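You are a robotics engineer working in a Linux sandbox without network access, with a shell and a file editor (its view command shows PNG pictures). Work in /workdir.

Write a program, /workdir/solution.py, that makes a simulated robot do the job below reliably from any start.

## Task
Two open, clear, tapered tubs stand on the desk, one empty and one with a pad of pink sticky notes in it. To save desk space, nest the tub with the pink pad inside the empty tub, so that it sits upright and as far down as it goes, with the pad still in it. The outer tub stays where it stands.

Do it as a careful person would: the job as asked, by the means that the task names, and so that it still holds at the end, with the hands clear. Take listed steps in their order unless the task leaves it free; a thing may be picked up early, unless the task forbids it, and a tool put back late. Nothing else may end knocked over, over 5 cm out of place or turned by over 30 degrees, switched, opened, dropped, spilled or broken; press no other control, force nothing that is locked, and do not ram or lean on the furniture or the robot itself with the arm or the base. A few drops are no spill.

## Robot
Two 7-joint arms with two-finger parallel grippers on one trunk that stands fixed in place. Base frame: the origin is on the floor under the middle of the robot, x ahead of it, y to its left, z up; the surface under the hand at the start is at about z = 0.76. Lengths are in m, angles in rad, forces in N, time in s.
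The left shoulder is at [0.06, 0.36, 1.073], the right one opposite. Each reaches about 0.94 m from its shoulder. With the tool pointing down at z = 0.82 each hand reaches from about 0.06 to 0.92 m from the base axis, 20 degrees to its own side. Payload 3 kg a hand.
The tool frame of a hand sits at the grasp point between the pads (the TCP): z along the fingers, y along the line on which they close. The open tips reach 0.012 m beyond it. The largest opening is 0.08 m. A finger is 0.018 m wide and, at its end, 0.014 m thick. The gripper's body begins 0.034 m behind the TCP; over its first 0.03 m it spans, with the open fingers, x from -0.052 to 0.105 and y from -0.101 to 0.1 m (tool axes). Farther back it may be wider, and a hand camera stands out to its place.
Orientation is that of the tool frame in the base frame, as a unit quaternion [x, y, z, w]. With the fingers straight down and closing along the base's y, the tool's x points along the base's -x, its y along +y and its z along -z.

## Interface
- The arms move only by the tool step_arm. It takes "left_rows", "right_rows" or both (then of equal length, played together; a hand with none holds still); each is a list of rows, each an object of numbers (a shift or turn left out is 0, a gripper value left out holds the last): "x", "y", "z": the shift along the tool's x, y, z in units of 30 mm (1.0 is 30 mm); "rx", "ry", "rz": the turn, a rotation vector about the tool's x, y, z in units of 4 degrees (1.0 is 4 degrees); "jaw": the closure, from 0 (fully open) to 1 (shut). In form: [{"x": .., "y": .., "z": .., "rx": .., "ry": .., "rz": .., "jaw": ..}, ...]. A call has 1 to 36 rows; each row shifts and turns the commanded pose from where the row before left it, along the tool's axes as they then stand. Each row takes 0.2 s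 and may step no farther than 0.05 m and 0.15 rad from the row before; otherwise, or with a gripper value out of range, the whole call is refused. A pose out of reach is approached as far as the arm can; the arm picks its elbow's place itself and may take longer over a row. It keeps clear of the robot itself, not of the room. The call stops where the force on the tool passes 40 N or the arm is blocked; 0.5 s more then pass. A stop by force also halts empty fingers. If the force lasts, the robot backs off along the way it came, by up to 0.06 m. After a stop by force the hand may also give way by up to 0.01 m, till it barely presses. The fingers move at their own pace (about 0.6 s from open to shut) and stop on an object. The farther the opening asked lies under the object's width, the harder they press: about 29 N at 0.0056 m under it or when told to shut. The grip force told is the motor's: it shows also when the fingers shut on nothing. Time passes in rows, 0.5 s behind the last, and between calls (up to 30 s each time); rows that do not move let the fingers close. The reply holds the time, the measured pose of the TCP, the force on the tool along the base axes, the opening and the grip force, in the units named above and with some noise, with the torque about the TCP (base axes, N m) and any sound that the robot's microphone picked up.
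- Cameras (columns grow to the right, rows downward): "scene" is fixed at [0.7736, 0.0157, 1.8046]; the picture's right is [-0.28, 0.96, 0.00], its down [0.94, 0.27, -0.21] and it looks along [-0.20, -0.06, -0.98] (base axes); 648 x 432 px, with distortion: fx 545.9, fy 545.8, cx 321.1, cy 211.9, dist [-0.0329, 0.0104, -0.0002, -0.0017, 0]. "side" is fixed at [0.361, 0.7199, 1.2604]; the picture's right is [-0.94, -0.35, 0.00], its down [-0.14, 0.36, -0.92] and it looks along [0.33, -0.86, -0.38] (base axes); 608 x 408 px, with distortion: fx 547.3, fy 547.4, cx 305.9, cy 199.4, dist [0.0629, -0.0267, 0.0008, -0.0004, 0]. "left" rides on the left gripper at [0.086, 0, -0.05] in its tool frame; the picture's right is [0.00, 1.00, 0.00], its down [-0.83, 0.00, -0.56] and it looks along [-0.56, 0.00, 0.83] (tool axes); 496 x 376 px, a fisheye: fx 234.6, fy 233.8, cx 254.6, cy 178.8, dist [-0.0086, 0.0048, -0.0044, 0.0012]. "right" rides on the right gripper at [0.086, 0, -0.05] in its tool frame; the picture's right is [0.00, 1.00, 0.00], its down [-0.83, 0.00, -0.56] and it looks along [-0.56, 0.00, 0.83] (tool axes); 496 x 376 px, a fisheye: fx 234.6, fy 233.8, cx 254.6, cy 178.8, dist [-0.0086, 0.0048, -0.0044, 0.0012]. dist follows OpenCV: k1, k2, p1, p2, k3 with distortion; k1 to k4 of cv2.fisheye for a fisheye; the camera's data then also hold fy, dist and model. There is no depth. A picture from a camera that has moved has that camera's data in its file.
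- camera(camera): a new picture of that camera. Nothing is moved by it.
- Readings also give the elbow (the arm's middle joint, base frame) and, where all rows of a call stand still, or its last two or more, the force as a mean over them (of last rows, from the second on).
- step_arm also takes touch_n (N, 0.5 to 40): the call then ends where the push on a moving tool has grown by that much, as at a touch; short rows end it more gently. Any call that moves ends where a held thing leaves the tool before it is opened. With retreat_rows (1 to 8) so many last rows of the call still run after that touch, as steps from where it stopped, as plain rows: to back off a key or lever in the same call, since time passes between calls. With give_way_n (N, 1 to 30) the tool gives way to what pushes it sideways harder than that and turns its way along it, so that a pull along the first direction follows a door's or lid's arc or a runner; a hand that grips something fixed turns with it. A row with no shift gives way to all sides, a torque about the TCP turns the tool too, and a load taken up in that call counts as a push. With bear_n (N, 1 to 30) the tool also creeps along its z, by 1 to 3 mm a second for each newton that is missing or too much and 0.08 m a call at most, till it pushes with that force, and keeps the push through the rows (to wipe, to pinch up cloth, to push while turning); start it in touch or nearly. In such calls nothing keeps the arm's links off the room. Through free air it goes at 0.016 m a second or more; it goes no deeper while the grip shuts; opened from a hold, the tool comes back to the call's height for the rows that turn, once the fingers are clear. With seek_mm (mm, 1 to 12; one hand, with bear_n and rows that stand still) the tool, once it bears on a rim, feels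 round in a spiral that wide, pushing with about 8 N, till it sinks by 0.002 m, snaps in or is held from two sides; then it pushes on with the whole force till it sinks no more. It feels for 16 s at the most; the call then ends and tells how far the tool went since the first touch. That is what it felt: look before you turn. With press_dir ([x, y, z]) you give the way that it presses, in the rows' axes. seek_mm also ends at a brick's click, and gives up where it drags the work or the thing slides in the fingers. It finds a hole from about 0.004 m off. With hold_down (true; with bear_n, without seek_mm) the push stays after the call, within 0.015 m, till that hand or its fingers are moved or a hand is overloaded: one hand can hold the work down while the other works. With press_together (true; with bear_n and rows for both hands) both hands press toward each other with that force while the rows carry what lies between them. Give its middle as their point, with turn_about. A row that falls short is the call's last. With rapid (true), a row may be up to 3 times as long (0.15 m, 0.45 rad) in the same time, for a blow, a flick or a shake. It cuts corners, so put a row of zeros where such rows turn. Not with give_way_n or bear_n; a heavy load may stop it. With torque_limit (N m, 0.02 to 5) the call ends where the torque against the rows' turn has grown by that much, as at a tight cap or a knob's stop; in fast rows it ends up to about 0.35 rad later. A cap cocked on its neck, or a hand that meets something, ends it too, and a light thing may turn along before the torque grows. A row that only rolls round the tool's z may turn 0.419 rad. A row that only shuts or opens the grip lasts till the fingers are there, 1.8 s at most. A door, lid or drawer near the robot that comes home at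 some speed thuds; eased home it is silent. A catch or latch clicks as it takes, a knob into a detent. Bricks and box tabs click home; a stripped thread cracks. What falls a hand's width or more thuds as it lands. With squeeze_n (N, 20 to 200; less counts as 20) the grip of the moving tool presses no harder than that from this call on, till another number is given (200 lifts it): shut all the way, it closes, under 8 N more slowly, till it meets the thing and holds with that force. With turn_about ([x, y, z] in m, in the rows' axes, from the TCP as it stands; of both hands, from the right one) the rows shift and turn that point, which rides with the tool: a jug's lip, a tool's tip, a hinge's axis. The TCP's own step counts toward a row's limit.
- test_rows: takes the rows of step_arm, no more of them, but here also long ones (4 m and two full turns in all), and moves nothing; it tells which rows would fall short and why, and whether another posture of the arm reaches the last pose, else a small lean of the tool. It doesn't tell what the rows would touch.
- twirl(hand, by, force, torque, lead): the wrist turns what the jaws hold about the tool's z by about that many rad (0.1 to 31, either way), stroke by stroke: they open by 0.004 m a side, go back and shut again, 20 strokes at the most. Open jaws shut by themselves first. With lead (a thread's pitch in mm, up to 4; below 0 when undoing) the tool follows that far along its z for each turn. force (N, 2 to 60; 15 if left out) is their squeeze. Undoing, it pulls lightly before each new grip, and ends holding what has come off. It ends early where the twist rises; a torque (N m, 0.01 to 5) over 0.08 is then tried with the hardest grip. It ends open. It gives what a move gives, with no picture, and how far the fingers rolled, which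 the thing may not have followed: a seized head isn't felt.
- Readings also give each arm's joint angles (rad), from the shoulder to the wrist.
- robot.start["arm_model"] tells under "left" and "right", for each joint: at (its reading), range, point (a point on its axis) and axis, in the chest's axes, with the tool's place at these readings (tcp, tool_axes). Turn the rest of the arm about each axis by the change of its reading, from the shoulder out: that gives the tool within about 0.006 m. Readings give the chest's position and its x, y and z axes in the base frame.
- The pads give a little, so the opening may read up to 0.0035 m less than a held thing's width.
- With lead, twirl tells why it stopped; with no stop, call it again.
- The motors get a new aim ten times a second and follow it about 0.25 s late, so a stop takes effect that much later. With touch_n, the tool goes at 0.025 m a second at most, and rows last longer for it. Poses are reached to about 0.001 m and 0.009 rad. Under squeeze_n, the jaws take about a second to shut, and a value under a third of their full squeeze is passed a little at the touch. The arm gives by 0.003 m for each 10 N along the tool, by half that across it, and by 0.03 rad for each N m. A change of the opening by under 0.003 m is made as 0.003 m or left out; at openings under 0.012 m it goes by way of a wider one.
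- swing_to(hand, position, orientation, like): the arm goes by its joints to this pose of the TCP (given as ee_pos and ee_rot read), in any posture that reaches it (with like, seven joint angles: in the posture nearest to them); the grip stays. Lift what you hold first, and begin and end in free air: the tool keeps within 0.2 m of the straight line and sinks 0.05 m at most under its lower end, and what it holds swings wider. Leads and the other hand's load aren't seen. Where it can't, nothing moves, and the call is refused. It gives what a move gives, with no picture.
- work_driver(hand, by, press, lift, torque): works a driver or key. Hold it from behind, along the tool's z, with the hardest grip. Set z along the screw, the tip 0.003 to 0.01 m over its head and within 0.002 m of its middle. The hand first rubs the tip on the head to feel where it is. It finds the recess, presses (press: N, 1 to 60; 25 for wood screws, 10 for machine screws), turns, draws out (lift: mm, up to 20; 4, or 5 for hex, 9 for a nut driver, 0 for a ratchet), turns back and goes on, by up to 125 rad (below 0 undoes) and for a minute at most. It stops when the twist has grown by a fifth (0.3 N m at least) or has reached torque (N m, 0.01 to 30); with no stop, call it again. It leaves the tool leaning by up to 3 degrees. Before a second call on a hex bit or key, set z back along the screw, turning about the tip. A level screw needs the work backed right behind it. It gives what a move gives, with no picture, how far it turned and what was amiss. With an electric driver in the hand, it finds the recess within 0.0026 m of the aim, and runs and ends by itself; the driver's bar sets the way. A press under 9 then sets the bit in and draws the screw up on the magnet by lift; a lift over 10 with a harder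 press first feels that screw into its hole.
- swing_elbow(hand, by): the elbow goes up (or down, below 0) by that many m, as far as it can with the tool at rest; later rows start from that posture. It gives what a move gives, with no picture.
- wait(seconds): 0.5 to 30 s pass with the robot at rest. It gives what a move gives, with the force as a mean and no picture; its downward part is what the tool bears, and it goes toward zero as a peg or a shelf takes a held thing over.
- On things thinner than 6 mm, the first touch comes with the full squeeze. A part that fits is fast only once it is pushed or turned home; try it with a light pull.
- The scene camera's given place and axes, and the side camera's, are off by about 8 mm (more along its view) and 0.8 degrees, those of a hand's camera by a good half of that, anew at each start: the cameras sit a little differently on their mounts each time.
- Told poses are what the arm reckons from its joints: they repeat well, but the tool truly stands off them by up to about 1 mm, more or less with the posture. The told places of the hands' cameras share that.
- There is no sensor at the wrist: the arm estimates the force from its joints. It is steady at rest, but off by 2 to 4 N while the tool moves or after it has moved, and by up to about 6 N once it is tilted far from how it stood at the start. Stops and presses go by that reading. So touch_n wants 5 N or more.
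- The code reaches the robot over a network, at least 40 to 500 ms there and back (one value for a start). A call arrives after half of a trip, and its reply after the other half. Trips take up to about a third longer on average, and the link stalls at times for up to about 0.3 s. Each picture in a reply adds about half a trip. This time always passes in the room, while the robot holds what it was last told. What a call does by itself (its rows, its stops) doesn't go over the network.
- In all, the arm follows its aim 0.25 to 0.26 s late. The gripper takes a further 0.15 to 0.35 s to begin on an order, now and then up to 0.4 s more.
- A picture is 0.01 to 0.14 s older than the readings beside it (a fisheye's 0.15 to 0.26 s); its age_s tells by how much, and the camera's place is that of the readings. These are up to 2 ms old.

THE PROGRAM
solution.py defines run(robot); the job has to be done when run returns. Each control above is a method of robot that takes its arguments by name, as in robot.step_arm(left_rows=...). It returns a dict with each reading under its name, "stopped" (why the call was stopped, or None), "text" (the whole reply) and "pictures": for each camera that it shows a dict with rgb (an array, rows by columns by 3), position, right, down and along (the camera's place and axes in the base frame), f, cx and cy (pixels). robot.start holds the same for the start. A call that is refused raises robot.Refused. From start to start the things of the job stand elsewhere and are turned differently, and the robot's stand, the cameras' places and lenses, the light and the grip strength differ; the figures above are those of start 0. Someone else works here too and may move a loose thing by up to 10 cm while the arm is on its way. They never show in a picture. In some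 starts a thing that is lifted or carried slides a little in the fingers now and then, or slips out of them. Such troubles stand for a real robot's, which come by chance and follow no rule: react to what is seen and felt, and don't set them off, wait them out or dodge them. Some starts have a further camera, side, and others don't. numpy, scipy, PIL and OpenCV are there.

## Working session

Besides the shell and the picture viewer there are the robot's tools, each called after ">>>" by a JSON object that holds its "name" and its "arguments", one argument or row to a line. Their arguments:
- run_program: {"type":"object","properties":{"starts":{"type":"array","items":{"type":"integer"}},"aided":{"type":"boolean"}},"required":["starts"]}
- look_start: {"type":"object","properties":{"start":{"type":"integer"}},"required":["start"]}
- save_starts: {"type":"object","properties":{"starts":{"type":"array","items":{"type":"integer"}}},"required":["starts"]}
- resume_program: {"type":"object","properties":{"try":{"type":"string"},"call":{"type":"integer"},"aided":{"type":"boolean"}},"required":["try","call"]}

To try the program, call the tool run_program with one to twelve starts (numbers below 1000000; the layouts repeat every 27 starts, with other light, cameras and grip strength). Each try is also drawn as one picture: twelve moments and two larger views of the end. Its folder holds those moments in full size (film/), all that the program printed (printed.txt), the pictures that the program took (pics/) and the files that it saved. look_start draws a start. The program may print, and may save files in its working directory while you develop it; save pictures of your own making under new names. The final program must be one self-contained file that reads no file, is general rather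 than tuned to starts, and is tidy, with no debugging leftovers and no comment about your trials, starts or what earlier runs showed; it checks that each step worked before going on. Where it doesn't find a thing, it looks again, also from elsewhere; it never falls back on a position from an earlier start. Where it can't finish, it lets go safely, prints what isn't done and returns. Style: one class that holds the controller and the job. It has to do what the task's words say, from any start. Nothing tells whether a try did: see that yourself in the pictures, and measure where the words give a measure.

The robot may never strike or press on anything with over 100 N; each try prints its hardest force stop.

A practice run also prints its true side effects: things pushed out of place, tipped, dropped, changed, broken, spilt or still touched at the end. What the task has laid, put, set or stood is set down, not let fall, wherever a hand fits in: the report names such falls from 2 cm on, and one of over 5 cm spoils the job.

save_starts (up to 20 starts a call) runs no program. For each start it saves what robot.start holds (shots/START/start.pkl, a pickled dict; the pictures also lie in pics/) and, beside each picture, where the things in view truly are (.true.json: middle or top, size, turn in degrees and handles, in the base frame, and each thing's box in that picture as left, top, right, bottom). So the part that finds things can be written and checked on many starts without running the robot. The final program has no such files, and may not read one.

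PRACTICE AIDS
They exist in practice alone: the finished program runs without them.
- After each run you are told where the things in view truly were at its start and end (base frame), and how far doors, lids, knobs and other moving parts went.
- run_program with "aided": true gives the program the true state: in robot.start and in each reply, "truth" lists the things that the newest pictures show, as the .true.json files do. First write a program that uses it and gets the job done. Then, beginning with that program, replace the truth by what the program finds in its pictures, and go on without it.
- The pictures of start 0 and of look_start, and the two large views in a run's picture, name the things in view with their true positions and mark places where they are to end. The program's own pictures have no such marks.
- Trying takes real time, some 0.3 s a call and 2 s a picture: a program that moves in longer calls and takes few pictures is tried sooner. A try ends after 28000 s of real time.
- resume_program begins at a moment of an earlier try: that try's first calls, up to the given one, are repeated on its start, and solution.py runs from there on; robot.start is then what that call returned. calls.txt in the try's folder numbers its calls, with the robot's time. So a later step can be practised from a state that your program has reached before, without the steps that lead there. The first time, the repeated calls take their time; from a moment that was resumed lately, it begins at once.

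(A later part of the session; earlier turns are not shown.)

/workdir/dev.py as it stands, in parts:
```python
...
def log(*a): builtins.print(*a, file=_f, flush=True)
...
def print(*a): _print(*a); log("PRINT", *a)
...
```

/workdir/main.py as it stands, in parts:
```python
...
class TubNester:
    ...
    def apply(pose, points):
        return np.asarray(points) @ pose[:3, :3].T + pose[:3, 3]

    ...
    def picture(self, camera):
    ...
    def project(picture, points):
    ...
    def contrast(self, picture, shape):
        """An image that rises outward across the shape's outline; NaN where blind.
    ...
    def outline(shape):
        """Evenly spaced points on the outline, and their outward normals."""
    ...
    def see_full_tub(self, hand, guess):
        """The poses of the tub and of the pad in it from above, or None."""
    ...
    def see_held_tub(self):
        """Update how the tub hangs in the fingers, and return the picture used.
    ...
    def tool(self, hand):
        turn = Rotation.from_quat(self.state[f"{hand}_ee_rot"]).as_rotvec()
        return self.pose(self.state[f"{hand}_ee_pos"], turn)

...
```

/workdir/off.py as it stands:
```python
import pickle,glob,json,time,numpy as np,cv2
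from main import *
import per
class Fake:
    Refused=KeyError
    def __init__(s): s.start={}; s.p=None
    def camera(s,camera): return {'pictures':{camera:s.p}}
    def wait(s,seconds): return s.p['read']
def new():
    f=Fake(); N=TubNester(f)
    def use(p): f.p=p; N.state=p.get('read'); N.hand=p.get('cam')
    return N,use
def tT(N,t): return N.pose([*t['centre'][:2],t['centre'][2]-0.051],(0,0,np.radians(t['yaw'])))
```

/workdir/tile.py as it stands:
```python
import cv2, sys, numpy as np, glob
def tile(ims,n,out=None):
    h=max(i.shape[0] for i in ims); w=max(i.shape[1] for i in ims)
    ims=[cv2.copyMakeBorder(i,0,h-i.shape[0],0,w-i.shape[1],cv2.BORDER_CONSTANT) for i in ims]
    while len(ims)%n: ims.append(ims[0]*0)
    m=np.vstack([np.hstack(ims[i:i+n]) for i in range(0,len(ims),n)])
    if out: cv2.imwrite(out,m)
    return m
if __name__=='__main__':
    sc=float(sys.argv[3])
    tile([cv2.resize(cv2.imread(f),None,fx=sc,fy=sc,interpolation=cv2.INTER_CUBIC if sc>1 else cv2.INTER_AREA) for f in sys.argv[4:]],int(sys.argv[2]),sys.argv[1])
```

>>> {"name": "run_program", "arguments": {
  "starts": [4,5,7,10,11,13,15,19,20,23,24,25],
  "aided": true
}}

```text
start 4: the program ran to its end; ended at 154 s after 98 calls; force stops 0; side effects: none; picture: runs/014_start4/film.png
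truly, at the start (base frame, m): storage box middle [0.65, 0.2, 0.811], turned -90.0 degrees; storage box middle [0.618, -0.237, 0.811], turned -107.0 degrees; sticky notes middle [0.65, 0.2, 0.769], turned -90.0 degrees; felt label key middle [0.846, -0.213, 0.813], slid to -0.0 (shut 0.0, open 0.003); brush label key middle [0.846, -0.18, 0.813], slid to -0.0 (shut 0.0, open 0.003); label printer power switch middle [0.864, -0.206, 0.815], slid to 0.0 (shut 0.0, open 0.014); black label key middle [0.846, -0.147, 0.813], slid to -0.0 (shut 0.0, open 0.003)
truly, at the end (base frame, m): storage box middle [0.619, -0.237, 0.881], turned -108.0 degrees; storage box middle [0.619, -0.237, 0.811], turned -108.0 degrees; sticky notes middle [0.618, -0.237, 0.839], turned -109.0 degrees
truly, parts that move: felt label key slides from 0 (shut) to 3 (open) mm: -0 at the start, -0 to -0 on the way, -0 at the end; brush label key slides from 0 (shut) to 3 (open) mm: -0 at the start, -0 to -0 on the way, -0 at the end; label printer power switch slides from 0 (shut) to 14 (open) mm: 0 at the start, 0 to 0 on the way, 0 at the end; black label key slides from 0 (shut) to 3 (open) mm: -0 at the start, -0 to -0 on the way, -0 at the end; journal cover turns from 0 (shut) to 184 (open) degrees: -0 at the start, -0 to -0 on the way, -0 at the end; label printer lid turns from 0 (shut) to 105 (open) degrees: -0 at the start, -0 to -0 on the way, -0 at the end
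Starting again: the tub moved as the hand came down.
Starting again: the tub moved as the hand came down.
Starting again: the tub with the pad is not where it was.
Starting again: the tub moved as the hand came down.
Starting again: the tub with the pad is not where it was.
Starting again: the tub moved as the hand came down.
Not done: the tubs are not nested, because the tub could not be seated.

start 5: the program ran to its end; ended at 73 s after 37 calls; force stops 0; side effects: none; picture: runs/014_start5/film.png
truly, at the start (base frame, m): storage box middle [0.65, 0.2, 0.811], turned -90.0 degrees; storage box middle [0.587, -0.256, 0.811], turned -169.0 degrees; sticky notes middle [0.65, 0.2, 0.769], turned -90.0 degrees; brush pen cap middle [0.804, 0.276, 0.766], turned 93.0 degrees; brush pen cap middle [0.809, 0.333, 0.766], turned 87.0 degrees
truly, at the end (base frame, m): storage box middle [0.587, -0.257, 0.881], turned -169.0 degrees; storage box middle [0.586, -0.257, 0.811], turned -169.0 degrees; sticky notes middle [0.586, -0.265, 0.839], turned -164.0 degrees
truly, parts that move: journal cover turns from 0 (shut) to 184 (open) degrees: -0 at the start, -0 to -0 on the way, -0 at the end; felt label key slides from 0 (shut) to 3 (open) mm: -0 at the start, -0 to -0 on the way, -0 at the end; brush label key slides from 0 (shut) to 3 (open) mm: -0 at the start, -0 to -0 on the way, -0 at the end; label printer power switch slides from 0 (shut) to 14 (open) mm: 0 at the start, 0 to 0 on the way, 0 at the end; black label key slides from 0 (shut) to 3 (open) mm: -0 at the start, -0 to -0 on the way, -0 at the end; label printer lid turns from 0 (shut) to 105 (open) degrees: -0 at the start, -0 to -0 on the way, -0 at the end
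Done: the tub with the pad sits upright and fully down in the other.

start 7: the program ran to its end; ended at 78 s after 38 calls; force stops 0; side effects: none; picture: runs/014_start7/film.png
truly, at the start (base frame, m): storage box middle [0.7, 0.1, 0.811], turned -90.0 degrees; storage box middle [0.702, -0.265, 0.811], turned -3.0 degrees; fineliner cap middle [0.896, 0.426, 0.898], turned 96.0 degrees; fineliner cap middle [0.894, 0.438, 0.898], turned 93.0 degrees; fineliner cap middle [0.894, 0.45, 0.898], turned 88.0 degrees; fineliner cap middle [0.892, 0.462, 0.898], turned 92.0 degrees; fineliner cap middle [0.893, 0.474, 0.898], turned 92.0 degrees; sticky notes middle [0.7, 0.1, 0.769], turned -90.0 degrees; lettering pen cap middle [0.891, 0.428, 0.854], turned 95.0 degrees; fineliner cap middle [0.893, 0.487, 0.898], turned 98.0 degrees; fineliner cap middle [0.891, 0.499, 0.898], turned 98.0 degrees; lettering pen cap middle [0.891, 0.442, 0.853], turned 98.0 degrees; drawing pen cap middle [0.888, 0.455, 0.854], turned 91.0 degrees; fineliner cap middle [0.853, 0.271, 0.766], turned 92.0 degrees; drawing pen cap middle [0.844, 0.325, 0.766], turned 85.0 degrees; drawing pen cap middle [0.889, 0.47, 0.854], turned 91.0 degrees
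truly, at the end (base frame, m): storage box middle [0.704, -0.264, 0.881], turned -3.0 degrees; storage box middle [0.704, -0.264, 0.811], turned -3.0 degrees
truly, parts that move: journal cover turns from 0 (shut) to 184 (open) degrees: -0 at the start, -0 to -0 on the way, -0 at the end; brush label key slides from 0 (shut) to 3 (open) mm: -0 at the start, -0 to -0 on the way, -0 at the end; black label key slides from 0 (shut) to 3 (open) mm: -0 at the start, -0 to -0 on the way, -0 at the end; felt label key slides from 0 (shut) to 3 (open) mm: -0 at the start, -0 to -0 on the way, -0 at the end; label printer power switch slides from 0 (shut) to 14 (open) mm: 0 at the start, 0 to 0 on the way, 0 at the end; label printer lid turns from 0 (shut) to 105 (open) degrees: -0 at the start, -0 to -0 on the way, -0 at the end
Done: the tub with the pad sits upright and fully down in the other.

start 10: the program ran to its end; ended at 397 s after 229 calls; force stops 0; side effects: none; picture: runs/014_start10/film.png
truly, at the start (base frame, m): storage box middle [0.65, 0.1, 0.811], turned -90.0 degrees; storage box middle [0.623, -0.311, 0.811], turned 177.0 degrees; sticky notes middle [0.65, 0.1, 0.769], turned -90.0 degrees; brush pen cap middle [0.804, 0.177, 0.766], turned 93.0 degrees; brush pen cap middle [0.809, 0.233, 0.766], turned 87.0 degrees; fineliner cap middle [0.846, 0.426, 0.898], turned 96.0 degrees; fineliner cap middle [0.803, 0.271, 0.766], turned 92.0 degrees
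truly, at the end (base frame, m): storage box middle [0.617, -0.297, 0.881], turned -8.0 degrees; storage box middle [0.617, -0.297, 0.811], turned 172.0 degrees; sticky notes middle [0.614, -0.278, 0.84], turned -4.0 degrees
truly, parts that move: brush label key slides from 0 (shut) to 3 (open) mm: -0 at the start, -0 to -0 on the way, -0 at the end; felt label key slides from 0 (shut) to 3 (open) mm: -0 at the start, -0 to -0 on the way, -0 at the end; black label key slides from 0 (shut) to 3 (open) mm: -0 at the start, -0 to -0 on the way, -0 at the end; label printer power switch slides from 0 (shut) to 14 (open) mm: 0 at the start, 0 to 0 on the way, 0 at the end; label printer lid turns from 0 (shut) to 105 (open) degrees: -0 at the start, -0 to -0 on the way, -0 at the end; journal cover turns from 0 (shut) to 184 (open) degrees: -0 at the start, -0 to -0 on the way, -0 at the end
Starting again: the tub did not go down onto its seat.
Done: the tub with the pad sits upright and fully down in the other.

start 11: the program ran to its end; ended at 63 s after 37 calls; force stops 0; side effects: none; picture: runs/014_start11/film.png
truly, at the start (base frame, m): storage box middle [0.65, 0.2, 0.811], turned -90.0 degrees; storage box middle [0.596, -0.223, 0.811], turned -161.0 degrees; felt label key middle [0.846, -0.213, 0.813], slid to -0.0 (shut 0.0, open 0.003); brush label key middle [0.846, -0.18, 0.813], slid to -0.0 (shut 0.0, open 0.003); black label key middle [0.846, -0.147, 0.813], slid to -0.0 (shut 0.0, open 0.003); label printer power switch middle [0.864, -0.206, 0.815], slid to 0.0 (shut 0.0, open 0.014); sticky notes middle [0.65, 0.2, 0.769], turned -90.0 degrees; label printer middle [0.895, -0.18, 0.785], turned -90.0 degrees
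truly, at the end (base frame, m): storage box middle [0.6, -0.224, 0.881], turned -160.0 degrees; storage box middle [0.599, -0.224, 0.811], turned -160.0 degrees; sticky notes middle [0.6, -0.223, 0.839], turned -160.0 degrees
truly, parts that move: felt label key slides from 0 (shut) to 3 (open) mm: -0 at the start, -0 to -0 on the way, -0 at the end; brush label key slides from 0 (shut) to 3 (open) mm: -0 at the start, -0 to -0 on the way, -0 at the end; black label key slides from 0 (shut) to 3 (open) mm: -0 at the start, -0 to -0 on the way, -0 at the end; label printer power switch slides from 0 (shut) to 14 (open) mm: 0 at the start, 0 to 0 on the way, 0 at the end; journal cover turns from 0 (shut) to 184 (open) degrees: -0 at the start, -0 to -0 on the way, -0 at the end; label printer lid turns from 0 (shut) to 105 (open) degrees: -0 at the start, -0 to -0 on the way, -0 at the end
Done: the tub with the pad sits upright and fully down in the other.

start 13: the program ran to its end; ended at 145 s after 85 calls; force stops 0; side effects: none; picture: runs/014_start13/film.png
truly, at the start (base frame, m): storage box middle [0.7, 0.15, 0.811], turned -90.0 degrees; storage box middle [0.66, -0.188, 0.811], turned -131.0 degrees; sticky notes middle [0.7, 0.15, 0.769], turned -90.0 degrees
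truly, at the end (base frame, m): storage box middle [0.667, -0.178, 0.881], turned -130.0 degrees; storage box middle [0.667, -0.178, 0.811], turned -130.0 degrees
truly, parts that move: journal cover turns from 0 (shut) to 184 (open) degrees: -0 at the start, -0 to -0 on the way, -0 at the end; black label key slides from 0 (shut) to 3 (open) mm: -0 at the start, -0 to -0 on the way, -0 at the end; brush label key slides from 0 (shut) to 3 (open) mm: -0 at the start, -0 to -0 on the way, -0 at the end; felt label key slides from 0 (shut) to 3 (open) mm: -0 at the start, -0 to -0 on the way, -0 at the end; label printer power switch slides from 0 (shut) to 14 (open) mm: 0 at the start, 0 to 0 on the way, 0 at the end; label printer lid turns from 0 (shut) to 105 (open) degrees: -0 at the start, -0 to -0 on the way, -0 at the end
Done: the tub with the pad sits upright and fully down in the other.

start 15: the program ran to its end; ended at 78 s after 37 calls; force stops 0; side effects: none; picture: runs/014_start15/film.png
truly, at the start (base frame, m): storage box middle [0.65, 0.2, 0.811], turned -90.0 degrees; storage box middle [0.599, -0.1, 0.811], turned 30.0 degrees; sticky notes middle [0.65, 0.2, 0.769], turned -90.0 degrees; felt label key middle [0.846, -0.213, 0.813], slid to -0.0 (shut 0.0, open 0.003); brush label key middle [0.846, -0.18, 0.813], slid to -0.0 (shut 0.0, open 0.003); black label key middle [0.846, -0.147, 0.813], slid to -0.0 (shut 0.0, open 0.003); label printer power switch middle [0.864, -0.206, 0.815], slid to 0.0 (shut 0.0, open 0.014)
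truly, at the end (base frame, m): storage box middle [0.598, -0.099, 0.881], turned -150.0 degrees; storage box middle [0.598, -0.099, 0.811], turned 30.0 degrees
truly, parts that move: felt label key slides from 0 (shut) to 3 (open) mm: -0 at the start, -0 to -0 on the way, -0 at the end; brush label key slides from 0 (shut) to 3 (open) mm: -0 at the start, -0 to -0 on the way, -0 at the end; black label key slides from 0 (shut) to 3 (open) mm: -0 at the start, -0 to -0 on the way, -0 at the end; label printer power switch slides from 0 (shut) to 14 (open) mm: 0 at the start, 0 to 0 on the way, 0 at the end; journal cover turns from 0 (shut) to 184 (open) degrees: -0 at the start, -0 to -0 on the way, -0 at the end; label printer lid turns from 0 (shut) to 105 (open) degrees: -0 at the start, -0 to -0 on the way, -0 at the end
Done: the tub with the pad sits upright and fully down in the other.

start 19: the program ran to its end; ended at 116 s after 68 calls; force stops 0; side effects: none; picture: runs/014_start19/film.png
truly, at the start (base frame, m): storage box middle [0.65, 0.2, 0.811], turned -90.0 degrees; storage box middle [0.615, -0.269, 0.811], turned -49.0 degrees; sticky notes middle [0.65, 0.2, 0.769], turned -90.0 degrees; brush pen cap middle [0.804, 0.276, 0.766], turned 93.0 degrees; brush pen cap middle [0.809, 0.333, 0.766], turned 87.0 degrees; fineliner cap middle [0.803, 0.371, 0.766], turned 92.0 degrees; brush pen middle [0.88, 0.28, 0.766], turned 93.0 degrees; drawing pen cap middle [0.794, 0.425, 0.766], turned 85.0 degrees; fineliner cap middle [0.846, 0.526, 0.898], turned 96.0 degrees; fineliner middle [0.857, 0.373, 0.765], turned 92.0 degrees; fineliner cap middle [0.844, 0.538, 0.898], turned 93.0 degrees; brush pen middle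 [0.885, 0.329, 0.766], turned 87.0 degrees; drawing pen cap middle [0.802, 0.446, 0.766], turned 94.0 degrees; fineliner cap middle [0.844, 0.55, 0.898], turned 88.0 degrees; lettering pen cap middle [0.841, 0.527, 0.854], turned 95.0 degrees; felt label key middle [0.846, -0.213, 0.813], slid to -0.0 (shut 0.0, open 0.003)
truly, at the end (base frame, m): storage box middle [0.611, -0.268, 0.881], turned -46.0 degrees; storage box middle [0.611, -0.267, 0.811], turned -46.0 degrees; sticky notes middle [0.612, -0.267, 0.839], turned -46.0 degrees
truly, parts that move: felt label key slides from 0 (shut) to 3 (open) mm: -0 at the start, -0 to -0 on the way, -0 at the end; journal cover turns from 0 (shut) to 184 (open) degrees: -0 at the start, -0 to -0 on the way, -0 at the end; brush label key slides from 0 (shut) to 3 (open) mm: -0 at the start, -0 to -0 on the way, -0 at the end; label printer power switch slides from 0 (shut) to 14 (open) mm: 0 at the start, 0 to 0 on the way, 0 at the end; black label key slides from 0 (shut) to 3 (open) mm: -0 at the start, -0 to -0 on the way, -0 at the end; label printer lid turns from 0 (shut) to 105 (open) degrees: -0 at the start, -0 to -0 on the way, -0 at the end
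Done: the tub with the pad sits upright and fully down in the other.

start 20: the program ran to its end; ended at 77 s after 37 calls; force stops 0; side effects: none; picture: runs/014_start20/film.png
truly, at the start (base frame, m): storage box middle [0.7, 0.15, 0.811], turned -90.0 degrees; storage box middle [0.669, -0.26, 0.811], turned 142.0 degrees; sticky notes middle [0.7, 0.15, 0.769], turned -90.0 degrees; brush pen cap middle [0.854, 0.226, 0.766], turned 93.0 degrees; brush pen cap middle [0.859, 0.283, 0.766], turned 87.0 degrees; fineliner cap middle [0.853, 0.321, 0.766], turned 92.0 degrees; drawing pen cap middle [0.844, 0.375, 0.766], turned 85.0 degrees; fineliner cap middle [0.896, 0.476, 0.898], turned 96.0 degrees; fineliner cap middle [0.894, 0.488, 0.898], turned 93.0 degrees; drawing pen cap middle [0.852, 0.396, 0.766], turned 94.0 degrees; fineliner cap middle [0.894, 0.5, 0.898], turned 88.0 degrees
truly, at the end (base frame, m): storage box middle [0.668, -0.263, 0.881], turned -36.0 degrees; storage box middle [0.668, -0.263, 0.811], turned 144.0 degrees; sticky notes middle [0.669, -0.263, 0.839], turned -36.0 degrees
truly, parts that move: journal cover turns from 0 (shut) to 184 (open) degrees: -0 at the start, -0 to -0 on the way, -0 at the end; felt label key slides from 0 (shut) to 3 (open) mm: -0 at the start, -0 to -0 on the way, -0 at the end; brush label key slides from 0 (shut) to 3 (open) mm: -0 at the start, -0 to -0 on the way, -0 at the end; black label key slides from 0 (shut) to 3 (open) mm: -0 at the start, -0 to -0 on the way, -0 at the end; label printer power switch slides from 0 (shut) to 14 (open) mm: 0 at the start, 0 to 0 on the way, 0 at the end; label printer lid turns from 0 (shut) to 105 (open) degrees: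 -0 at the start, -0 to -0 on the way, -0 at the end
Done: the tub with the pad sits upright and fully down in the other.

start 23: the program ran to its end; ended at 73 s after 40 calls; force stops 0; side effects: none; picture: runs/014_start23/film.png
truly, at the start (base frame, m): storage box middle [0.65, 0.15, 0.811], turned -90.0 degrees; storage box middle [0.637, -0.312, 0.811], turned 104.0 degrees; felt label key middle [0.846, -0.263, 0.813], slid to -0.0 (shut 0.0, open 0.003); brush label key middle [0.846, -0.23, 0.813], slid to -0.0 (shut 0.0, open 0.003); label printer power switch middle [0.864, -0.256, 0.815], slid to 0.0 (shut 0.0, open 0.014); black label key middle [0.846, -0.197, 0.813], slid to -0.0 (shut 0.0, open 0.003); sticky notes middle [0.65, 0.15, 0.769], turned -90.0 degrees
truly, at the end (base frame, m): storage box middle [0.636, -0.311, 0.881], turned -77.0 degrees; storage box middle [0.636, -0.311, 0.811], turned 103.0 degrees; sticky notes middle [0.636, -0.312, 0.839], turned -77.0 degrees
truly, parts that move: felt label key slides from 0 (shut) to 3 (open) mm: -0 at the start, -0 to -0 on the way, -0 at the end; brush label key slides from 0 (shut) to 3 (open) mm: -0 at the start, -0 to -0 on the way, -0 at the end; label printer power switch slides from 0 (shut) to 14 (open) mm: 0 at the start, 0 to 0 on the way, 0 at the end; black label key slides from 0 (shut) to 3 (open) mm: -0 at the start, -0 to -0 on the way, -0 at the end; journal cover turns from 0 (shut) to 184 (open) degrees: -0 at the start, -0 to -0 on the way, -0 at the end; label printer lid turns from 0 (shut) to 105 (open) degrees: -0 at the start, -0 to -0 on the way, -0 at the end
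Done: the tub with the pad sits upright and fully down in the other.

start 24: the program ran to its end; ended at 87 s after 39 calls; force stops 0; side effects: none; picture: runs/014_start24/film.png
truly, at the start (base frame, m): storage box middle [0.75, 0.2, 0.811], turned -90.0 degrees; storage box middle [0.706, -0.092, 0.811], turned -165.0 degrees; sticky notes middle [0.75, 0.2, 0.769], turned -90.0 degrees
truly, at the end (base frame, m): storage box middle [0.705, -0.092, 0.881], turned -166.0 degrees; storage box middle [0.705, -0.092, 0.811], turned -166.0 degrees
truly, parts that move: journal cover turns from 0 (shut) to 184 (open) degrees: -0 at the start, -0 to -0 on the way, -0 at the end; black label key slides from 0 (shut) to 3 (open) mm: -0 at the start, -0 to -0 on the way, -0 at the end; brush label key slides from 0 (shut) to 3 (open) mm: -0 at the start, -0 to -0 on the way, -0 at the end; felt label key slides from 0 (shut) to 3 (open) mm: -0 at the start, -0 to -0 on the way, -0 at the end; label printer power switch slides from 0 (shut) to 14 (open) mm: 0 at the start, 0 to 0 on the way, 0 at the end; label printer lid turns from 0 (shut) to 105 (open) degrees: -0 at the start, -0 to -0 on the way, -0 at the end
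Done: the tub with the pad sits upright and fully down in the other.

start 25: the program ran to its end; ended at 64 s after 38 calls; force stops 0; side effects: none; picture: runs/014_start25/film.png
truly, at the start (base frame, m): storage box middle [0.65, 0.1, 0.811], turned -90.0 degrees; storage box middle [0.6, -0.311, 0.811], turned 161.0 degrees; sticky notes middle [0.65, 0.1, 0.769], turned -90.0 degrees; brush pen cap middle [0.804, 0.176, 0.766], turned 93.0 degrees; brush pen cap middle [0.809, 0.233, 0.766], turned 87.0 degrees; fineliner cap middle [0.803, 0.271, 0.766], turned 92.0 degrees; drawing pen cap middle [0.794, 0.325, 0.766], turned 85.0 degrees; fineliner cap middle [0.846, 0.426, 0.898], turned 96.0 degrees; fineliner cap middle [0.844, 0.438, 0.898], turned 93.0 degrees; drawing pen cap middle [0.802, 0.346, 0.766], turned 94.0 degrees; brush pen middle [0.88, 0.18, 0.766], turned 93.0 degrees; fineliner middle [0.857, 0.273, 0.765], turned 92.0 degrees; fineliner cap middle [0.844, 0.45, 0.898], turned 88.0 degrees; lettering pen cap middle [0.841, 0.427, 0.854], turned 95.0 degrees; brush pen middle [0.885, 0.229, 0.766], turned 87.0 degrees; fineliner cap middle [0.842, 0.462, 0.898], turned 92.0 degrees
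truly, at the end (base frame, m): storage box middle [0.599, -0.313, 0.881], turned -18.0 degrees; storage box middle [0.599, -0.313, 0.811], turned 162.0 degrees; sticky notes middle [0.6, -0.314, 0.839], turned -19.0 degrees
truly, parts that move: journal cover turns from 0 (shut) to 184 (open) degrees: -0 at the start, -0 to -0 on the way, -0 at the end; felt label key slides from 0 (shut) to 3 (open) mm: -0 at the start, -0 to -0 on the way, -0 at the end; brush label key slides from 0 (shut) to 3 (open) mm: -0 at the start, -0 to -0 on the way, -0 at the end; black label key slides from 0 (shut) to 3 (open) mm: -0 at the start, -0 to -0 on the way, -0 at the end; label printer power switch slides from 0 (shut) to 14 (open) mm: 0 at the start, 0 to 0 on the way, 0 at the end; label printer lid turns from 0 (shut) to 105 (open) degrees: -0 at the start, -0 to -0 on the way, -0 at the end
Done: the tub with the pad sits upright and fully down in the other.
```

```bash
cd /workdir && for s in 4 13 19; do echo == $s; cut -c1-150 runs/014_start$s/log.txt | grep -v stop; done
```

```text
== 4
4 see_full_tub err[0.6 -8.5 0.0] yaw-0.3 z0.0 tilt0.0/0 pad z0.0 t0.0 (618,-237,811,-107,0) (650,200,811,-90,0)
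12 see_empty_tub err[12.6 3.4 0.0] yaw0.4 z0.0 tilt0.0/0
12 choose_grip ('right', 1, np.float64(-0.07))
17 see_full_tub err[13.0 3.0 -0.0] yaw0.3 z0.0 tilt0.0/0 pad z0.0 t0.0 (618,-237,811,-107,0) (650,200,811,-90,0)
30 see_held_tub err[14.0 3.8 -2.2] yaw0.5 z129.8 tilt2.1/2 w3.3
37 see_held_tub err[13.8 4.5 -3.2] yaw0.7 z134.8 tilt1.3/1 w3.3
37 sight_outer err[13.6 3.6 0.0] yaw-1.5 z0.0 tilt0.0/0 (618,-237,811,-107,0) (684,-263,949,-107,1)
41 lower_to False z84.3 (618,-237,811,-107,0) (619,-238,898,-109,1)
42 see_held_tub err[13.5 3.8 -3.5] yaw0.1 z84.5 tilt1.0/1 w3.3
52 lower_to True z66.8 (619,-237,811,-108,0) (619,-237,881,-108,0)
53 see_held_tub err[13.9 4.3 -2.8] yaw-0.2 z67.2 tilt0.3/0 w3.3
53 insert True
58 see_full_tub err[10.0 -2.0 -1.5] yaw-0.0 z69.5 tilt11.4/0 pad z62.4 t2.6 (619,-237,811,-108,0) (619,-237,881,-108,0)
58 choose_grip ('right', -1, np.float64(0.07))
60 see_full_tub err[24.6 3.7 4.1] yaw-2.5 z74.2 tilt2.9/0 pad z63.4 t1.2 (619,-237,811,-108,0) (619,-237,881,-108,0)
PRINT Starting again: the tub moved as the hand came down.
70 recover (619,-237,811,-108,0) (619,-237,881,-108,0)
74 see_full_tub err[20.5 6.5 2.8] yaw-0.2 z73.0 tilt4.4/0 pad z62.4 t2.4 (619,-237,811,-108,0) (619,-237,881,-108,0)
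74 choose_grip ('right', -1, np.float64(-0.07))
79 see_full_tub err[13.7 4.4 2.7] yaw0.4 z72.7 tilt1.2/0 pad z63.7 t1.6 (619,-237,811,-108,0) (619,-237,881,-108,0)
PRINT Starting again: the tub moved as the hand came down.
89 recover (619,-237,811,-108,0) (619,-237,881,-108,0)
94 see_full_tub err[23.6 -1.3 6.4] yaw89.6 z76.6 tilt5.8/0 pad z62.2 t2.5 (619,-237,811,-108,0) (619,-237,881,-108,0)
94 choose_grip ('right', 1, np.float64(0.07))
96 see_full_tub err[14.4 3.6 1.3] yaw0.7 z71.3 tilt0.9/0 pad z64.6 t3.7 (619,-237,811,-108,0) (619,-237,881,-108,0)
PRINT Starting again: the tub with the pad is not where it was.
98 recover (619,-237,811,-108,0) (619,-237,881,-108,0)
105 see_full_tub err[20.7 6.5 3.2] yaw-0.4 z73.4 tilt4.4/0 pad z62.1 t2.6 (619,-237,811,-108,0) (619,-237,881,-108,0)
105 choose_grip ('right', -1, np.float64(-0.07))
109 see_full_tub err[13.4 4.5 3.2] yaw0.5 z73.2 tilt1.2/0 pad z64.0 t2.2 (619,-237,811,-108,0) (619,-237,881,-108,0)
PRINT Starting again: the tub moved as the hand came down.
119 recover (619,-237,811,-108,0) (619,-237,881,-108,0)
124 see_full_tub err[23.6 -1.2 7.0] yaw89.5 z77.2 tilt5.6/0 pad z62.2 t3.0 (619,-237,811,-108,0) (619,-237,881,-108,0)
124 choose_grip ('right', 1, np.float64(0.07))
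127 see_full_tub err[14.3 2.9 1.0] yaw0.6 z71.0 tilt1.0/0 pad z64.2 t3.5 (619,-237,811,-108,0) (619,-237,881,-108,0)
PRINT Starting again: the tub with the pad is not where it was.
128 recover (619,-237,811,-108,0) (619,-237,881,-108,0)
135 see_full_tub err[20.6 6.8 3.2] yaw-0.4 z73.3 tilt4.2/0 pad z61.8 t2.8 (619,-237,811,-108,0) (619,-237,881,-108,0)
135 choose_grip ('right', -1, np.float64(-0.07))
140 see_full_tub err[13.8 4.6 2.8] yaw0.5 z72.8 tilt1.2/0 pad z63.5 t1.7 (619,-237,811,-108,0) (619,-237,881,-108,0)
PRINT Starting again: the tub moved as the hand came down.
149 recover (619,-237,811,-108,0) (619,-237,881,-108,0)
PRINT Not done: the tubs are not nested, because the tub could not be seated.
END 153.5 (619,-237,811,-108,0) (619,-237,881,-108,0)
== 13
6 see_full_tub err[-1.5 5.7 0.0] yaw0.6 z0.0 tilt0.0/0 pad z0.0 t0.0 (660,-188,811,-131,0) (700,150,811,-90,0)
15 see_empty_tub err[1.1 1.7 0.0] yaw-0.1 z0.0 tilt0.0/0
15 choose_grip ('right', 1, np.float64(-0.07))
21 see_full_tub err[2.5 1.4 0.0] yaw0.0 z0.0 tilt0.0/0 pad z0.0 t0.0 (660,-188,811,-131,0) (700,150,811,-90,0)
38 see_held_tub err[3.2 1.0 -3.1] yaw0.1 z130.9 tilt1.1/1 w2.9
46 see_held_tub err[2.4 1.3 -3.0] yaw-0.1 z134.0 tilt0.2/1 w2.9
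46 sight_outer err[1.6 1.5 0.0] yaw-0.0 z0.0 tilt0.0/0 (660,-188,811,-131,0) (710,-253,948,-131,1)
50 lower_to False z84.8 (660,-188,811,-131,0) (661,-187,899,-131,1)
52 see_held_tub err[3.0 1.3 -3.1] yaw0.1 z84.9 tilt0.3/1 w2.9
62 lower_to True z66.8 (660,-187,811,-132,0) (660,-187,881,-132,1)
64 see_held_tub err[2.2 1.3 -3.8] yaw0.7 z66.2 tilt0.5/1 w2.9
64 insert True
69 see_full_tub err[-0.0 -2.2 -2.5] yaw0.3 z68.1 tilt8.6/1 pad z64.5 t1.4 (660,-187,811,-132,0) (660,-187,881,-132,1)
69 choose_grip ('right', -1, np.float64(0.07))
72 see_full_tub err[9.4 0.6 1.1] yaw-1.2 z71.3 tilt4.4/1 pad z66.0 t1.2 (660,-187,811,-132,0) (660,-187,881,-132,1)
87 see_held_tub err[14.8 1.8 -1.8] yaw-1.4 z129.4 tilt4.9/4 w3.4
91 see_held_tub err[13.9 1.1 -3.7] yaw-1.4 z132.3 tilt0.7/6 w3.4
91 sight_outer err[2.8 2.3 0.0] yaw0.2 z0.0 tilt0.0/0 (661,-187,811,-132,0) (595,-140,947,-130,6)
95 lower_to True z92.8 (661,-187,811,-131,0) (667,-177,908,-131,5)
97 see_held_tub err[13.2 1.3 -2.8] yaw-0.9 z94.2 tilt2.0/5 w3.2
97 insert False
100 see_held_tub err[12.7 1.4 -3.8] yaw-0.9 z134.3 tilt2.4/5 w3.2
104 see_held_tub err[13.3 0.5 -2.5] yaw-0.5 z133.5 tilt1.1/3 w3.2
104 sight_outer err[1.8 1.8 0.0] yaw0.2 z0.0 tilt0.0/0 (661,-187,811,-131,0) (593,-141,947,-131,3)
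109 lower_to True z93.2 (661,-187,811,-131,0) (668,-177,907,-130,5)
111 see_held_tub err[11.5 0.1 -3.2] yaw-0.9 z93.9 tilt3.7/4 w3.2
111 insert False
114 see_held_tub err[11.9 0.2 -2.8] yaw-0.9 z134.3 tilt3.4/4 w3.2
118 see_held_tub err[12.5 0.5 -2.0] yaw-0.5 z134.0 tilt0.3/1 w3.2
118 sight_outer err[1.5 1.9 0.0] yaw0.1 z0.0 tilt0.0/0 (661,-187,811,-131,0) (593,-141,947,-130,1)
122 lower_to False z85.0 (663,-186,811,-130,0) (667,-177,898,-130,1)
124 see_held_tub err[11.9 0.5 -2.4] yaw-0.7 z84.6 tilt0.5/1 w3.2
133 lower_to True z67.9 (666,-179,811,-130,0) (666,-178,881,-130,2)
135 see_held_tub err[12.5 -0.0 -1.7] yaw-0.6 z68.3 tilt0.1/1 w3.2
135 insert True
141 see_full_tub err[6.3 1.0 2.5] yaw-1.0 z72.5 tilt2.5/2 pad z64.0 t0.6 (667,-178,811,-130,0) (667,-178,881,-130,2)
PRINT Done: the tub with the pad sits upright and fully down in the other.
END 145.1 (667,-178,811,-130,0) (667,-178,881,-130,2)
== 19
5 see_full_tub err[-0.5 -3.1 0.0] yaw0.0 z0.0 tilt0.0/0 pad z0.0 t0.0 (615,-269,811,-49,0) (650,200,811,-90,0)
12 see_empty_tub err[-10.3 1.6 -0.0] yaw-0.3 z0.0 tilt0.0/0
12 choose_grip ('right', 1, np.float64(-0.07))
17 see_full_tub err[-8.9 1.5 0.0] yaw-0.1 z0.0 tilt0.0/0 pad z0.0 t0.0 (615,-269,811,-49,0) (650,200,811,-90,0)
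31 see_held_tub err[-10.0 1.4 -3.6] yaw-0.3 z129.4 tilt1.1/1 w3.2
38 see_held_tub err[-10.5 2.2 -4.6] yaw-0.3 z134.4 tilt1.1/1 w3.2
38 sight_outer err[-8.8 1.9 0.0] yaw1.5 z0.0 tilt0.0/0 (615,-269,811,-49,0) (708,-236,950,-49,1)
42 lower_to False z85.1 (615,-269,811,-49,0) (616,-270,901,-47,2)
43 see_held_tub err[-9.9 0.9 -4.9] yaw-0.2 z85.1 tilt1.0/2 w3.2
53 lower_to True z64.8 (616,-270,811,-47,0) (616,-270,881,-47,1)
54 see_held_tub err[-9.8 1.4 -4.7] yaw-0.5 z65.3 tilt0.2/1 w3.2
54 insert True
59 see_full_tub None(616,-270,811,-47,0) (616,-270,881,-47,1)
66 see_full_tub err[-9.3 1.8 -4.4] yaw-0.3 z65.9 tilt6.3/1 pad z60.9 t1.5 (616,-270,811,-47,0) (616,-270,881,-47,1)
66 choose_grip ('right', -1, np.float64(0.07))
74 see_full_tub err[-3.1 1.3 2.8] yaw-1.9 z72.8 tilt2.1/1 pad z63.2 t3.3 (616,-270,811,-47,0) (616,-270,881,-47,1)
86 see_held_tub err[-2.2 2.5 -1.9] yaw-0.9 z127.2 tilt2.2/4 w3.7
89 see_held_tub err[-1.7 2.5 -1.6] yaw-0.9 z135.4 tilt0.2/1 w3.7
89 sight_outer err[-8.0 5.0 -0.0] yaw0.4 z0.0 tilt0.0/0 (616,-270,811,-48,0) (565,-331,948,-47,1)
93 lower_to False z84.9 (616,-270,811,-48,0) (610,-267,898,-47,1)
94 see_held_tub err[-1.8 2.4 -2.1] yaw-0.5 z84.9 tilt0.5/1 w3.7
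102 lower_to True z71.0 (611,-267,811,-46,0) (609,-267,884,-47,2)
104 see_held_tub err[-1.6 2.1 -1.8] yaw-0.8 z71.2 tilt0.0/2 w3.7
104 insert True
109 see_full_tub err[-4.1 2.2 2.2] yaw-0.8 z72.2 tilt2.8/2 pad z65.4 t0.7 (611,-267,811,-46,0) (611,-268,881,-46,2)
PRINT Done: the tub with the pad sits upright and fully down in the other.
END 116.0 (611,-267,811,-46,0) (611,-268,881,-46,2)
```

```bash
cd /workdir && for s in 10; do echo == $s; cut -c1-130 runs/014_start$s/log.txt | grep -v stop | head -64; done
```

```text
== 10
5 see_full_tub err[4.8 -2.5 0.0] yaw0.1 z0.0 tilt0.0/0 pad z0.0 t0.0 (623,-311,811,177,0) (650,100,811,-90,0)
14 see_empty_tub err[0.9 -3.4 0.0] yaw-0.5 z0.0 tilt0.0/0
14 choose_grip ('right', 1, np.float64(-0.07))
20 see_full_tub err[0.9 -1.4 0.0] yaw-0.4 z0.0 tilt0.0/0 pad z0.0 t0.0 (623,-311,811,177,0) (650,100,811,-90,0)
37 see_held_tub err[0.3 -2.4 -3.1] yaw-0.5 z130.9 tilt0.9/1 w3.1
45 see_held_tub err[-2.6 -2.0 -5.8] yaw0.2 z132.3 tilt3.6/1 w3.1
45 sight_outer err[-2.3 -2.4 0.0] yaw1.8 z0.0 tilt0.0/0 (623,-311,811,177,0) (648,-240,949,-4,1)
49 lower_to False z85.6 (623,-311,811,177,0) (623,-311,903,-1,3)
51 see_held_tub err[-2.5 -1.4 -6.7] yaw-0.2 z85.4 tilt3.2/3 w3.1
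51 insert False
55 see_held_tub err[-3.5 -0.8 -7.5] yaw-0.2 z134.6 tilt3.8/3 w3.1
59 see_held_tub err[-4.1 -1.4 -8.9] yaw0.3 z135.1 tilt1.2/7 w3.1
59 sight_outer err[-2.0 -3.1 0.0] yaw0.4 z0.0 tilt0.0/0 (623,-311,811,177,0) (645,-231,955,-1,7)
63 lower_to False z84.6 (623,-311,811,177,0) (625,-309,904,-3,7)
65 see_held_tub err[-2.7 -3.0 -6.6] yaw0.1 z86.5 tilt4.2/7 w3.1
65 insert False
68 see_held_tub err[-2.1 -3.0 -7.3] yaw0.6 z134.8 tilt4.5/7 w3.1
72 see_held_tub err[-2.7 -2.4 -5.4] yaw0.3 z138.6 tilt1.2/3 w3.1
72 sight_outer err[-2.2 -2.9 0.0] yaw1.3 z0.0 tilt0.0/0 (623,-311,811,177,0) (648,-232,955,-3,3)
76 lower_to False z84.4 (623,-311,811,177,0) (623,-309,901,-2,4)
78 see_held_tub err[-3.0 -0.8 -8.0] yaw0.4 z82.1 tilt3.4/4 w3.1
78 insert False
82 see_held_tub err[-3.4 -0.6 -7.7] yaw0.5 z135.4 tilt2.9/4 w3.1
86 see_held_tub err[-3.8 -1.6 -8.2] yaw0.4 z136.8 tilt1.2/7 w3.1
86 sight_outer err[-2.0 -3.2 0.0] yaw0.6 z0.0 tilt0.0/0 (623,-311,811,177,0) (646,-231,956,-2,7)
90 lower_to False z85.3 (623,-311,811,177,0) (625,-309,904,-3,8)
92 see_held_tub err[-2.3 -2.9 -6.5] yaw0.3 z86.7 tilt4.3/8 w3.1
92 insert False
95 see_held_tub err[-2.2 -3.0 -7.0] yaw0.7 z134.1 tilt3.7/8 w3.1
PRINT Starting again: the tub did not go down onto its seat.
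99 see_held_tub err[-0.9 -5.0 -8.7] yaw0.6 z132.8 tilt7.3/8 w3.1
108 see_held_tub err[0.5 -2.7 -4.4] yaw-0.2 z140.6 tilt2.0/2 w3.1
114 lower_to False z13.4 (623,-311,811,177,0) (649,98,828,-91,0)
117 lower_to False z-3.6 (623,-311,811,177,0) (649,99,812,-91,1)
125 recover (623,-311,811,177,0) (649,99,811,-91,0)
135 see_full_tub err[4.9 -2.1 0.0] yaw0.5 z0.0 tilt0.0/0 pad z0.0 t0.0 (623,-311,811,177,0) (649,99,811,-91,0)
143 see_empty_tub err[1.1 -3.2 -0.0] yaw-0.5 z0.0 tilt0.0/0
143 choose_grip ('right', 1, np.float64(-0.07))
149 see_full_tub err[0.8 -1.0 0.0] yaw-0.1 z0.0 tilt0.0/0 pad z0.0 t0.0 (623,-311,811,177,0) (649,99,811,-91,0)
166 see_held_tub err[0.8 -2.7 -3.7] yaw-0.3 z130.3 tilt1.4/2 w3.2
174 see_held_tub err[-2.5 -2.1 -4.6] yaw-0.5 z134.5 tilt3.8/1 w3.2
174 sight_outer err[-2.1 -1.5 0.0] yaw1.7 z0.0 tilt0.0/0 (623,-311,811,177,0) (646,-238,950,-3,1)
178 lower_to False z86.0 (623,-311,811,177,0) (624,-312,902,-1,3)
180 see_held_tub err[-3.1 -1.0 -5.3] yaw-0.4 z85.8 tilt3.4/3 w3.2
180 insert False
183 see_held_tub err[-3.9 -0.4 -7.9] yaw-0.5 z132.3 tilt4.6/3 w3.2
187 see_held_tub err[-3.4 -0.5 -7.0] yaw0.6 z138.0 tilt1.9/7 w3.2
187 sight_outer err[-1.9 -2.6 0.0] yaw0.4 z0.0 tilt0.0/0 (623,-311,811,177,0) (646,-231,956,-2,7)
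192 lower_to False z86.0 (623,-311,811,177,0) (624,-308,903,-3,8)
193 see_held_tub err[-2.9 -1.1 -4.6] yaw0.7 z87.5 tilt2.3/8 w3.2
203 lower_to True z64.4 (623,-310,811,177,0) (625,-310,881,-3,6)
205 see_held_tub err[-3.1 -0.9 -6.1] yaw0.1 z63.9 tilt1.1/6 w3.2
205 insert True
211 see_full_tub err[1.5 -1.4 3.4] yaw0.7 z72.6 tilt4.2/6 pad z65.2 t8.1 (623,-310,811,177,0) (625,-310,880,-3,6)
211 choose_grip ('right', -1, np.float64(0.07))
214 see_full_tub err[-0.4 -2.3 1.4] yaw-0.5 z70.5 tilt4.6/6 pad z65.0 t6.4 (623,-310,811,177,0) (625,-310,880,-3,6)
230 see_held_tub err[2.2 -0.9 -2.9] yaw0.0 z126.5 tilt7.9/10 w4.1
234 see_held_tub err[1.1 -0.7 -2.3] yaw-0.6 z134.7 tilt1.0/2 w4.1
234 sight_outer err[-1.0 -1.1 0.0] yaw-1.3 z0.0 tilt0.0/0 (622,-305,811,177,0) (636,-389,948,-2,2)
238 lower_to False z85.5 (622,-305,811,177,0) (620,-305,900,-4,2)
240 see_held_tub err[2.3 -1.5 -2.7] yaw-0.1 z86.3 tilt0.9/2 w4.1
250 lower_to True z67.2 (620,-304,811,176,0) (620,-304,881,-4,0)
251 see_held_tub err[-2.1 -5.9 -5.3] yaw-0.4 z65.5 tilt10.0/1 w3.9
251 insert False
```

```bash
cd /workdir && cat > dat.py <<'E'
from off import *
from tile import tile
import glob
def load(pat):
    for f in sorted(glob.glob(f'runs/{pat}/log.pkl')):
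        yield f.split('/')[1],pickle.load(open(f,'rb'))
def tubs(p): return sorted([t for t in p['truth'] if t['name']=='storage box'],key=lambda t:t['centre'][2])
def setup(p):
    N,use=new(); use(p); N.camera_shift={k:v.copy() for k,v in p['shift'].items()}; N.desk_tone=dict(p.get('tone',{}))
    for k in('held','grasped','held_pad','outer','home'): setattr(N,k,p.get(k))
    return N
def draw(N,pic,shape,pose,im,col,s=2,levels=('top','bottom')):
    g,n=N.outline(shape)
    for lv in levels:
        px=N.project(pic,N.apply(pose,g+(0,0,shape[lv])))
        for q in px: cv2.circle(im,(int(q[0]*s+s/2),int(q[1]*s+s/2)),1,col,-1)
def big(p,s=2): return cv2.resize(cv2.cvtColor(p['rgb'],cv2.COLOR_RGB2BGR),None,fx=s,fy=s,interpolation=cv2.INTER_CUBIC)
E
cat > t12.py <<'E'
from dat import *
ims=[]
for name,P in load('014_start*'):
    if name[9:] not in('4','13','19','10'): continue
    p=[p for p in P if p['tag'].startswith('see_full_tub/transfer')][0]
    N=setup(p); r=N.see_full_tub(*p['args'][1]); pic=N.picture(p['cam']); im=big(p)
    if r: draw(N,pic,N.RIM,r[0],im,(255,0,0))
    cv2.putText(im,name,(5,20),0,0.7,(0,255,255),2); ims.append(im[:600,100:900])
tile(ims,2,'v.png')
E
python t12.py
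```

```text
(no output)
```

View /workdir/v.png

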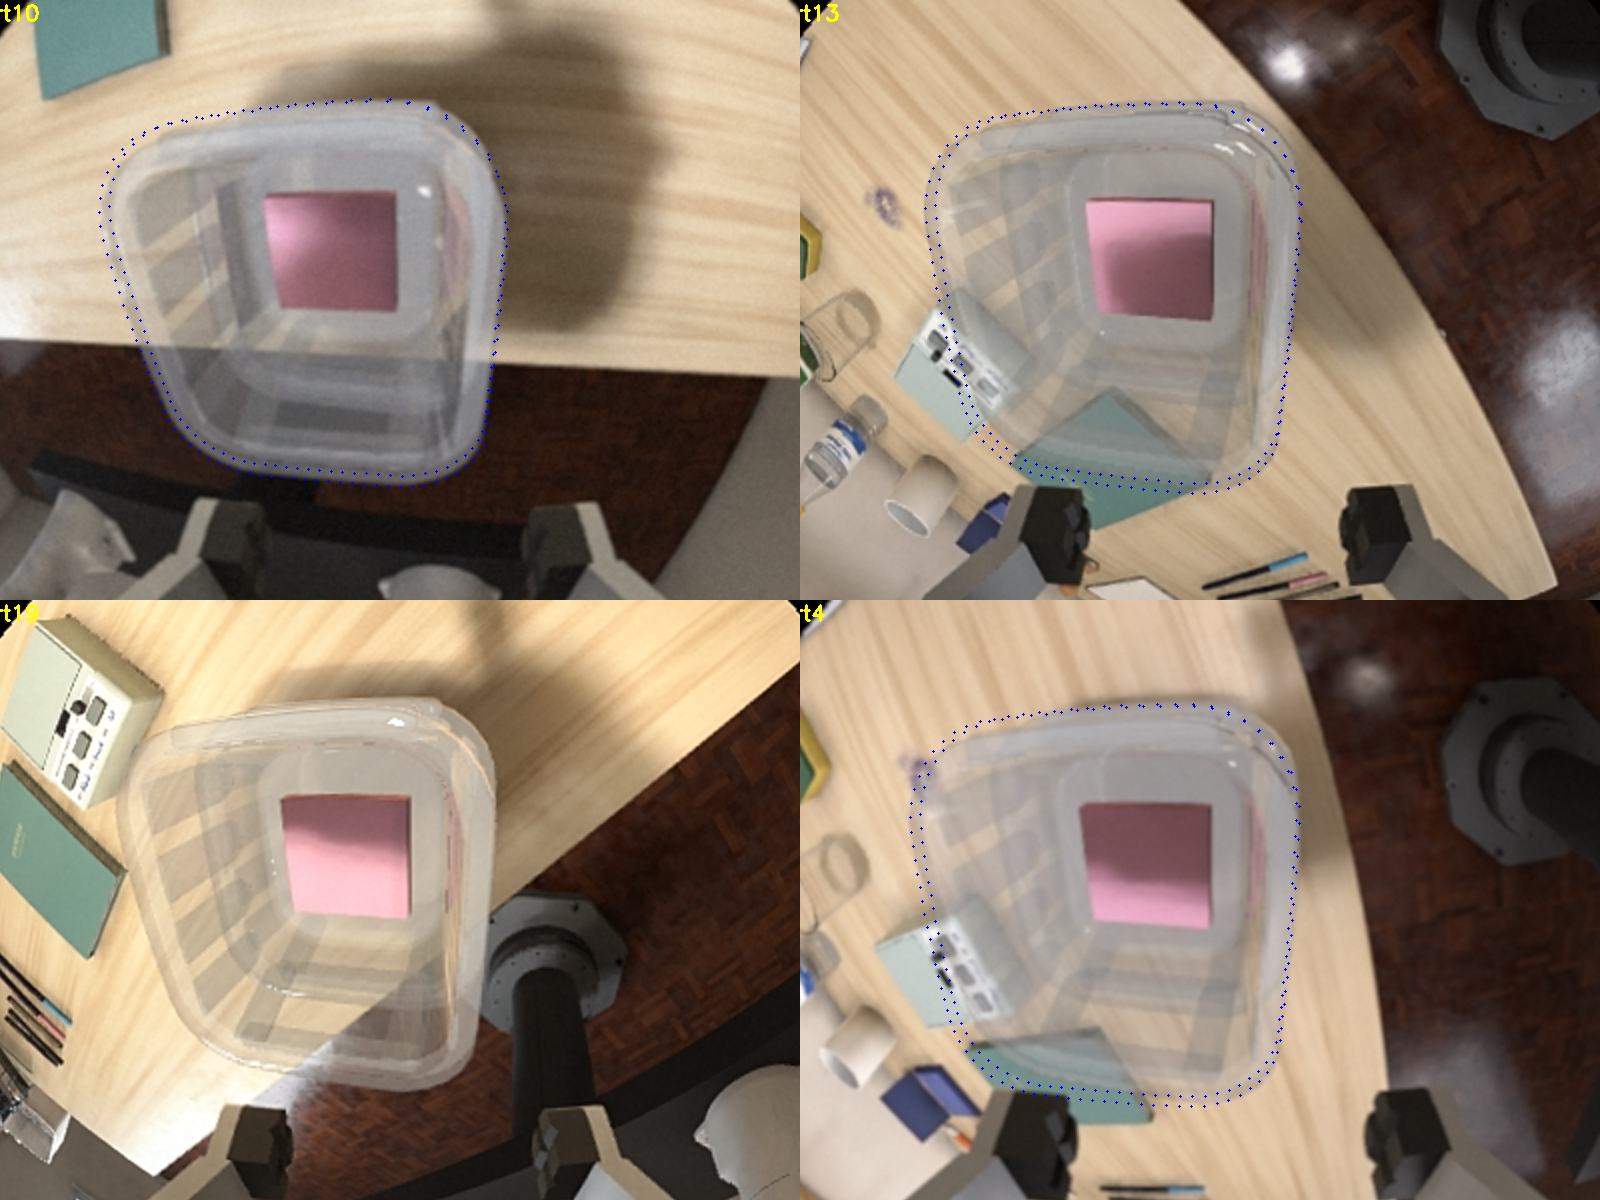

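```bash
cd /workdir && cat > t13.py <<'E'
from dat import *
import sys
ims=[]
for name,P in load('014_start10'):
    H=[p for p in P if p['tag'].startswith('see_held')]
    for p in H[0:5:1]+H[6:7]:
        N=setup(p); pic=N.see_held_tub(); im=big(p,3)
        draw(N,pic,N.PAD,N.tool(N.hand)@N.held_pad,im,(0,255,0),3); print(N.last)
        con=np.nan_to_num(N.contrast(p,N.PAD)); con=cv2.cvtColor(np.clip((con+0.45)*400,0,255).astype(np.uint8),cv2.COLOR_GRAY2BGR); con=cv2.resize(con,None,fx=3,fy=3)
        ims.append(im[100:620,300:880]); 
        if len(ims) in(1,3,5): ims.append(con[100:620,300:880])
tile(ims,3,'v.png')
E
python t13.py
```

```text
(44, np.int64(48), np.float64(21.00001429238932))
(36, np.int64(48), np.float64(13.000025726183116))
(34, np.int64(48), np.float64(13.000000000000004))
(35, np.int64(48), np.float64(13.000000000000004))
(33, np.int64(48), np.float64(13.000000000000004))
(35, np.int64(48), np.float64(13.000025408582284))
```

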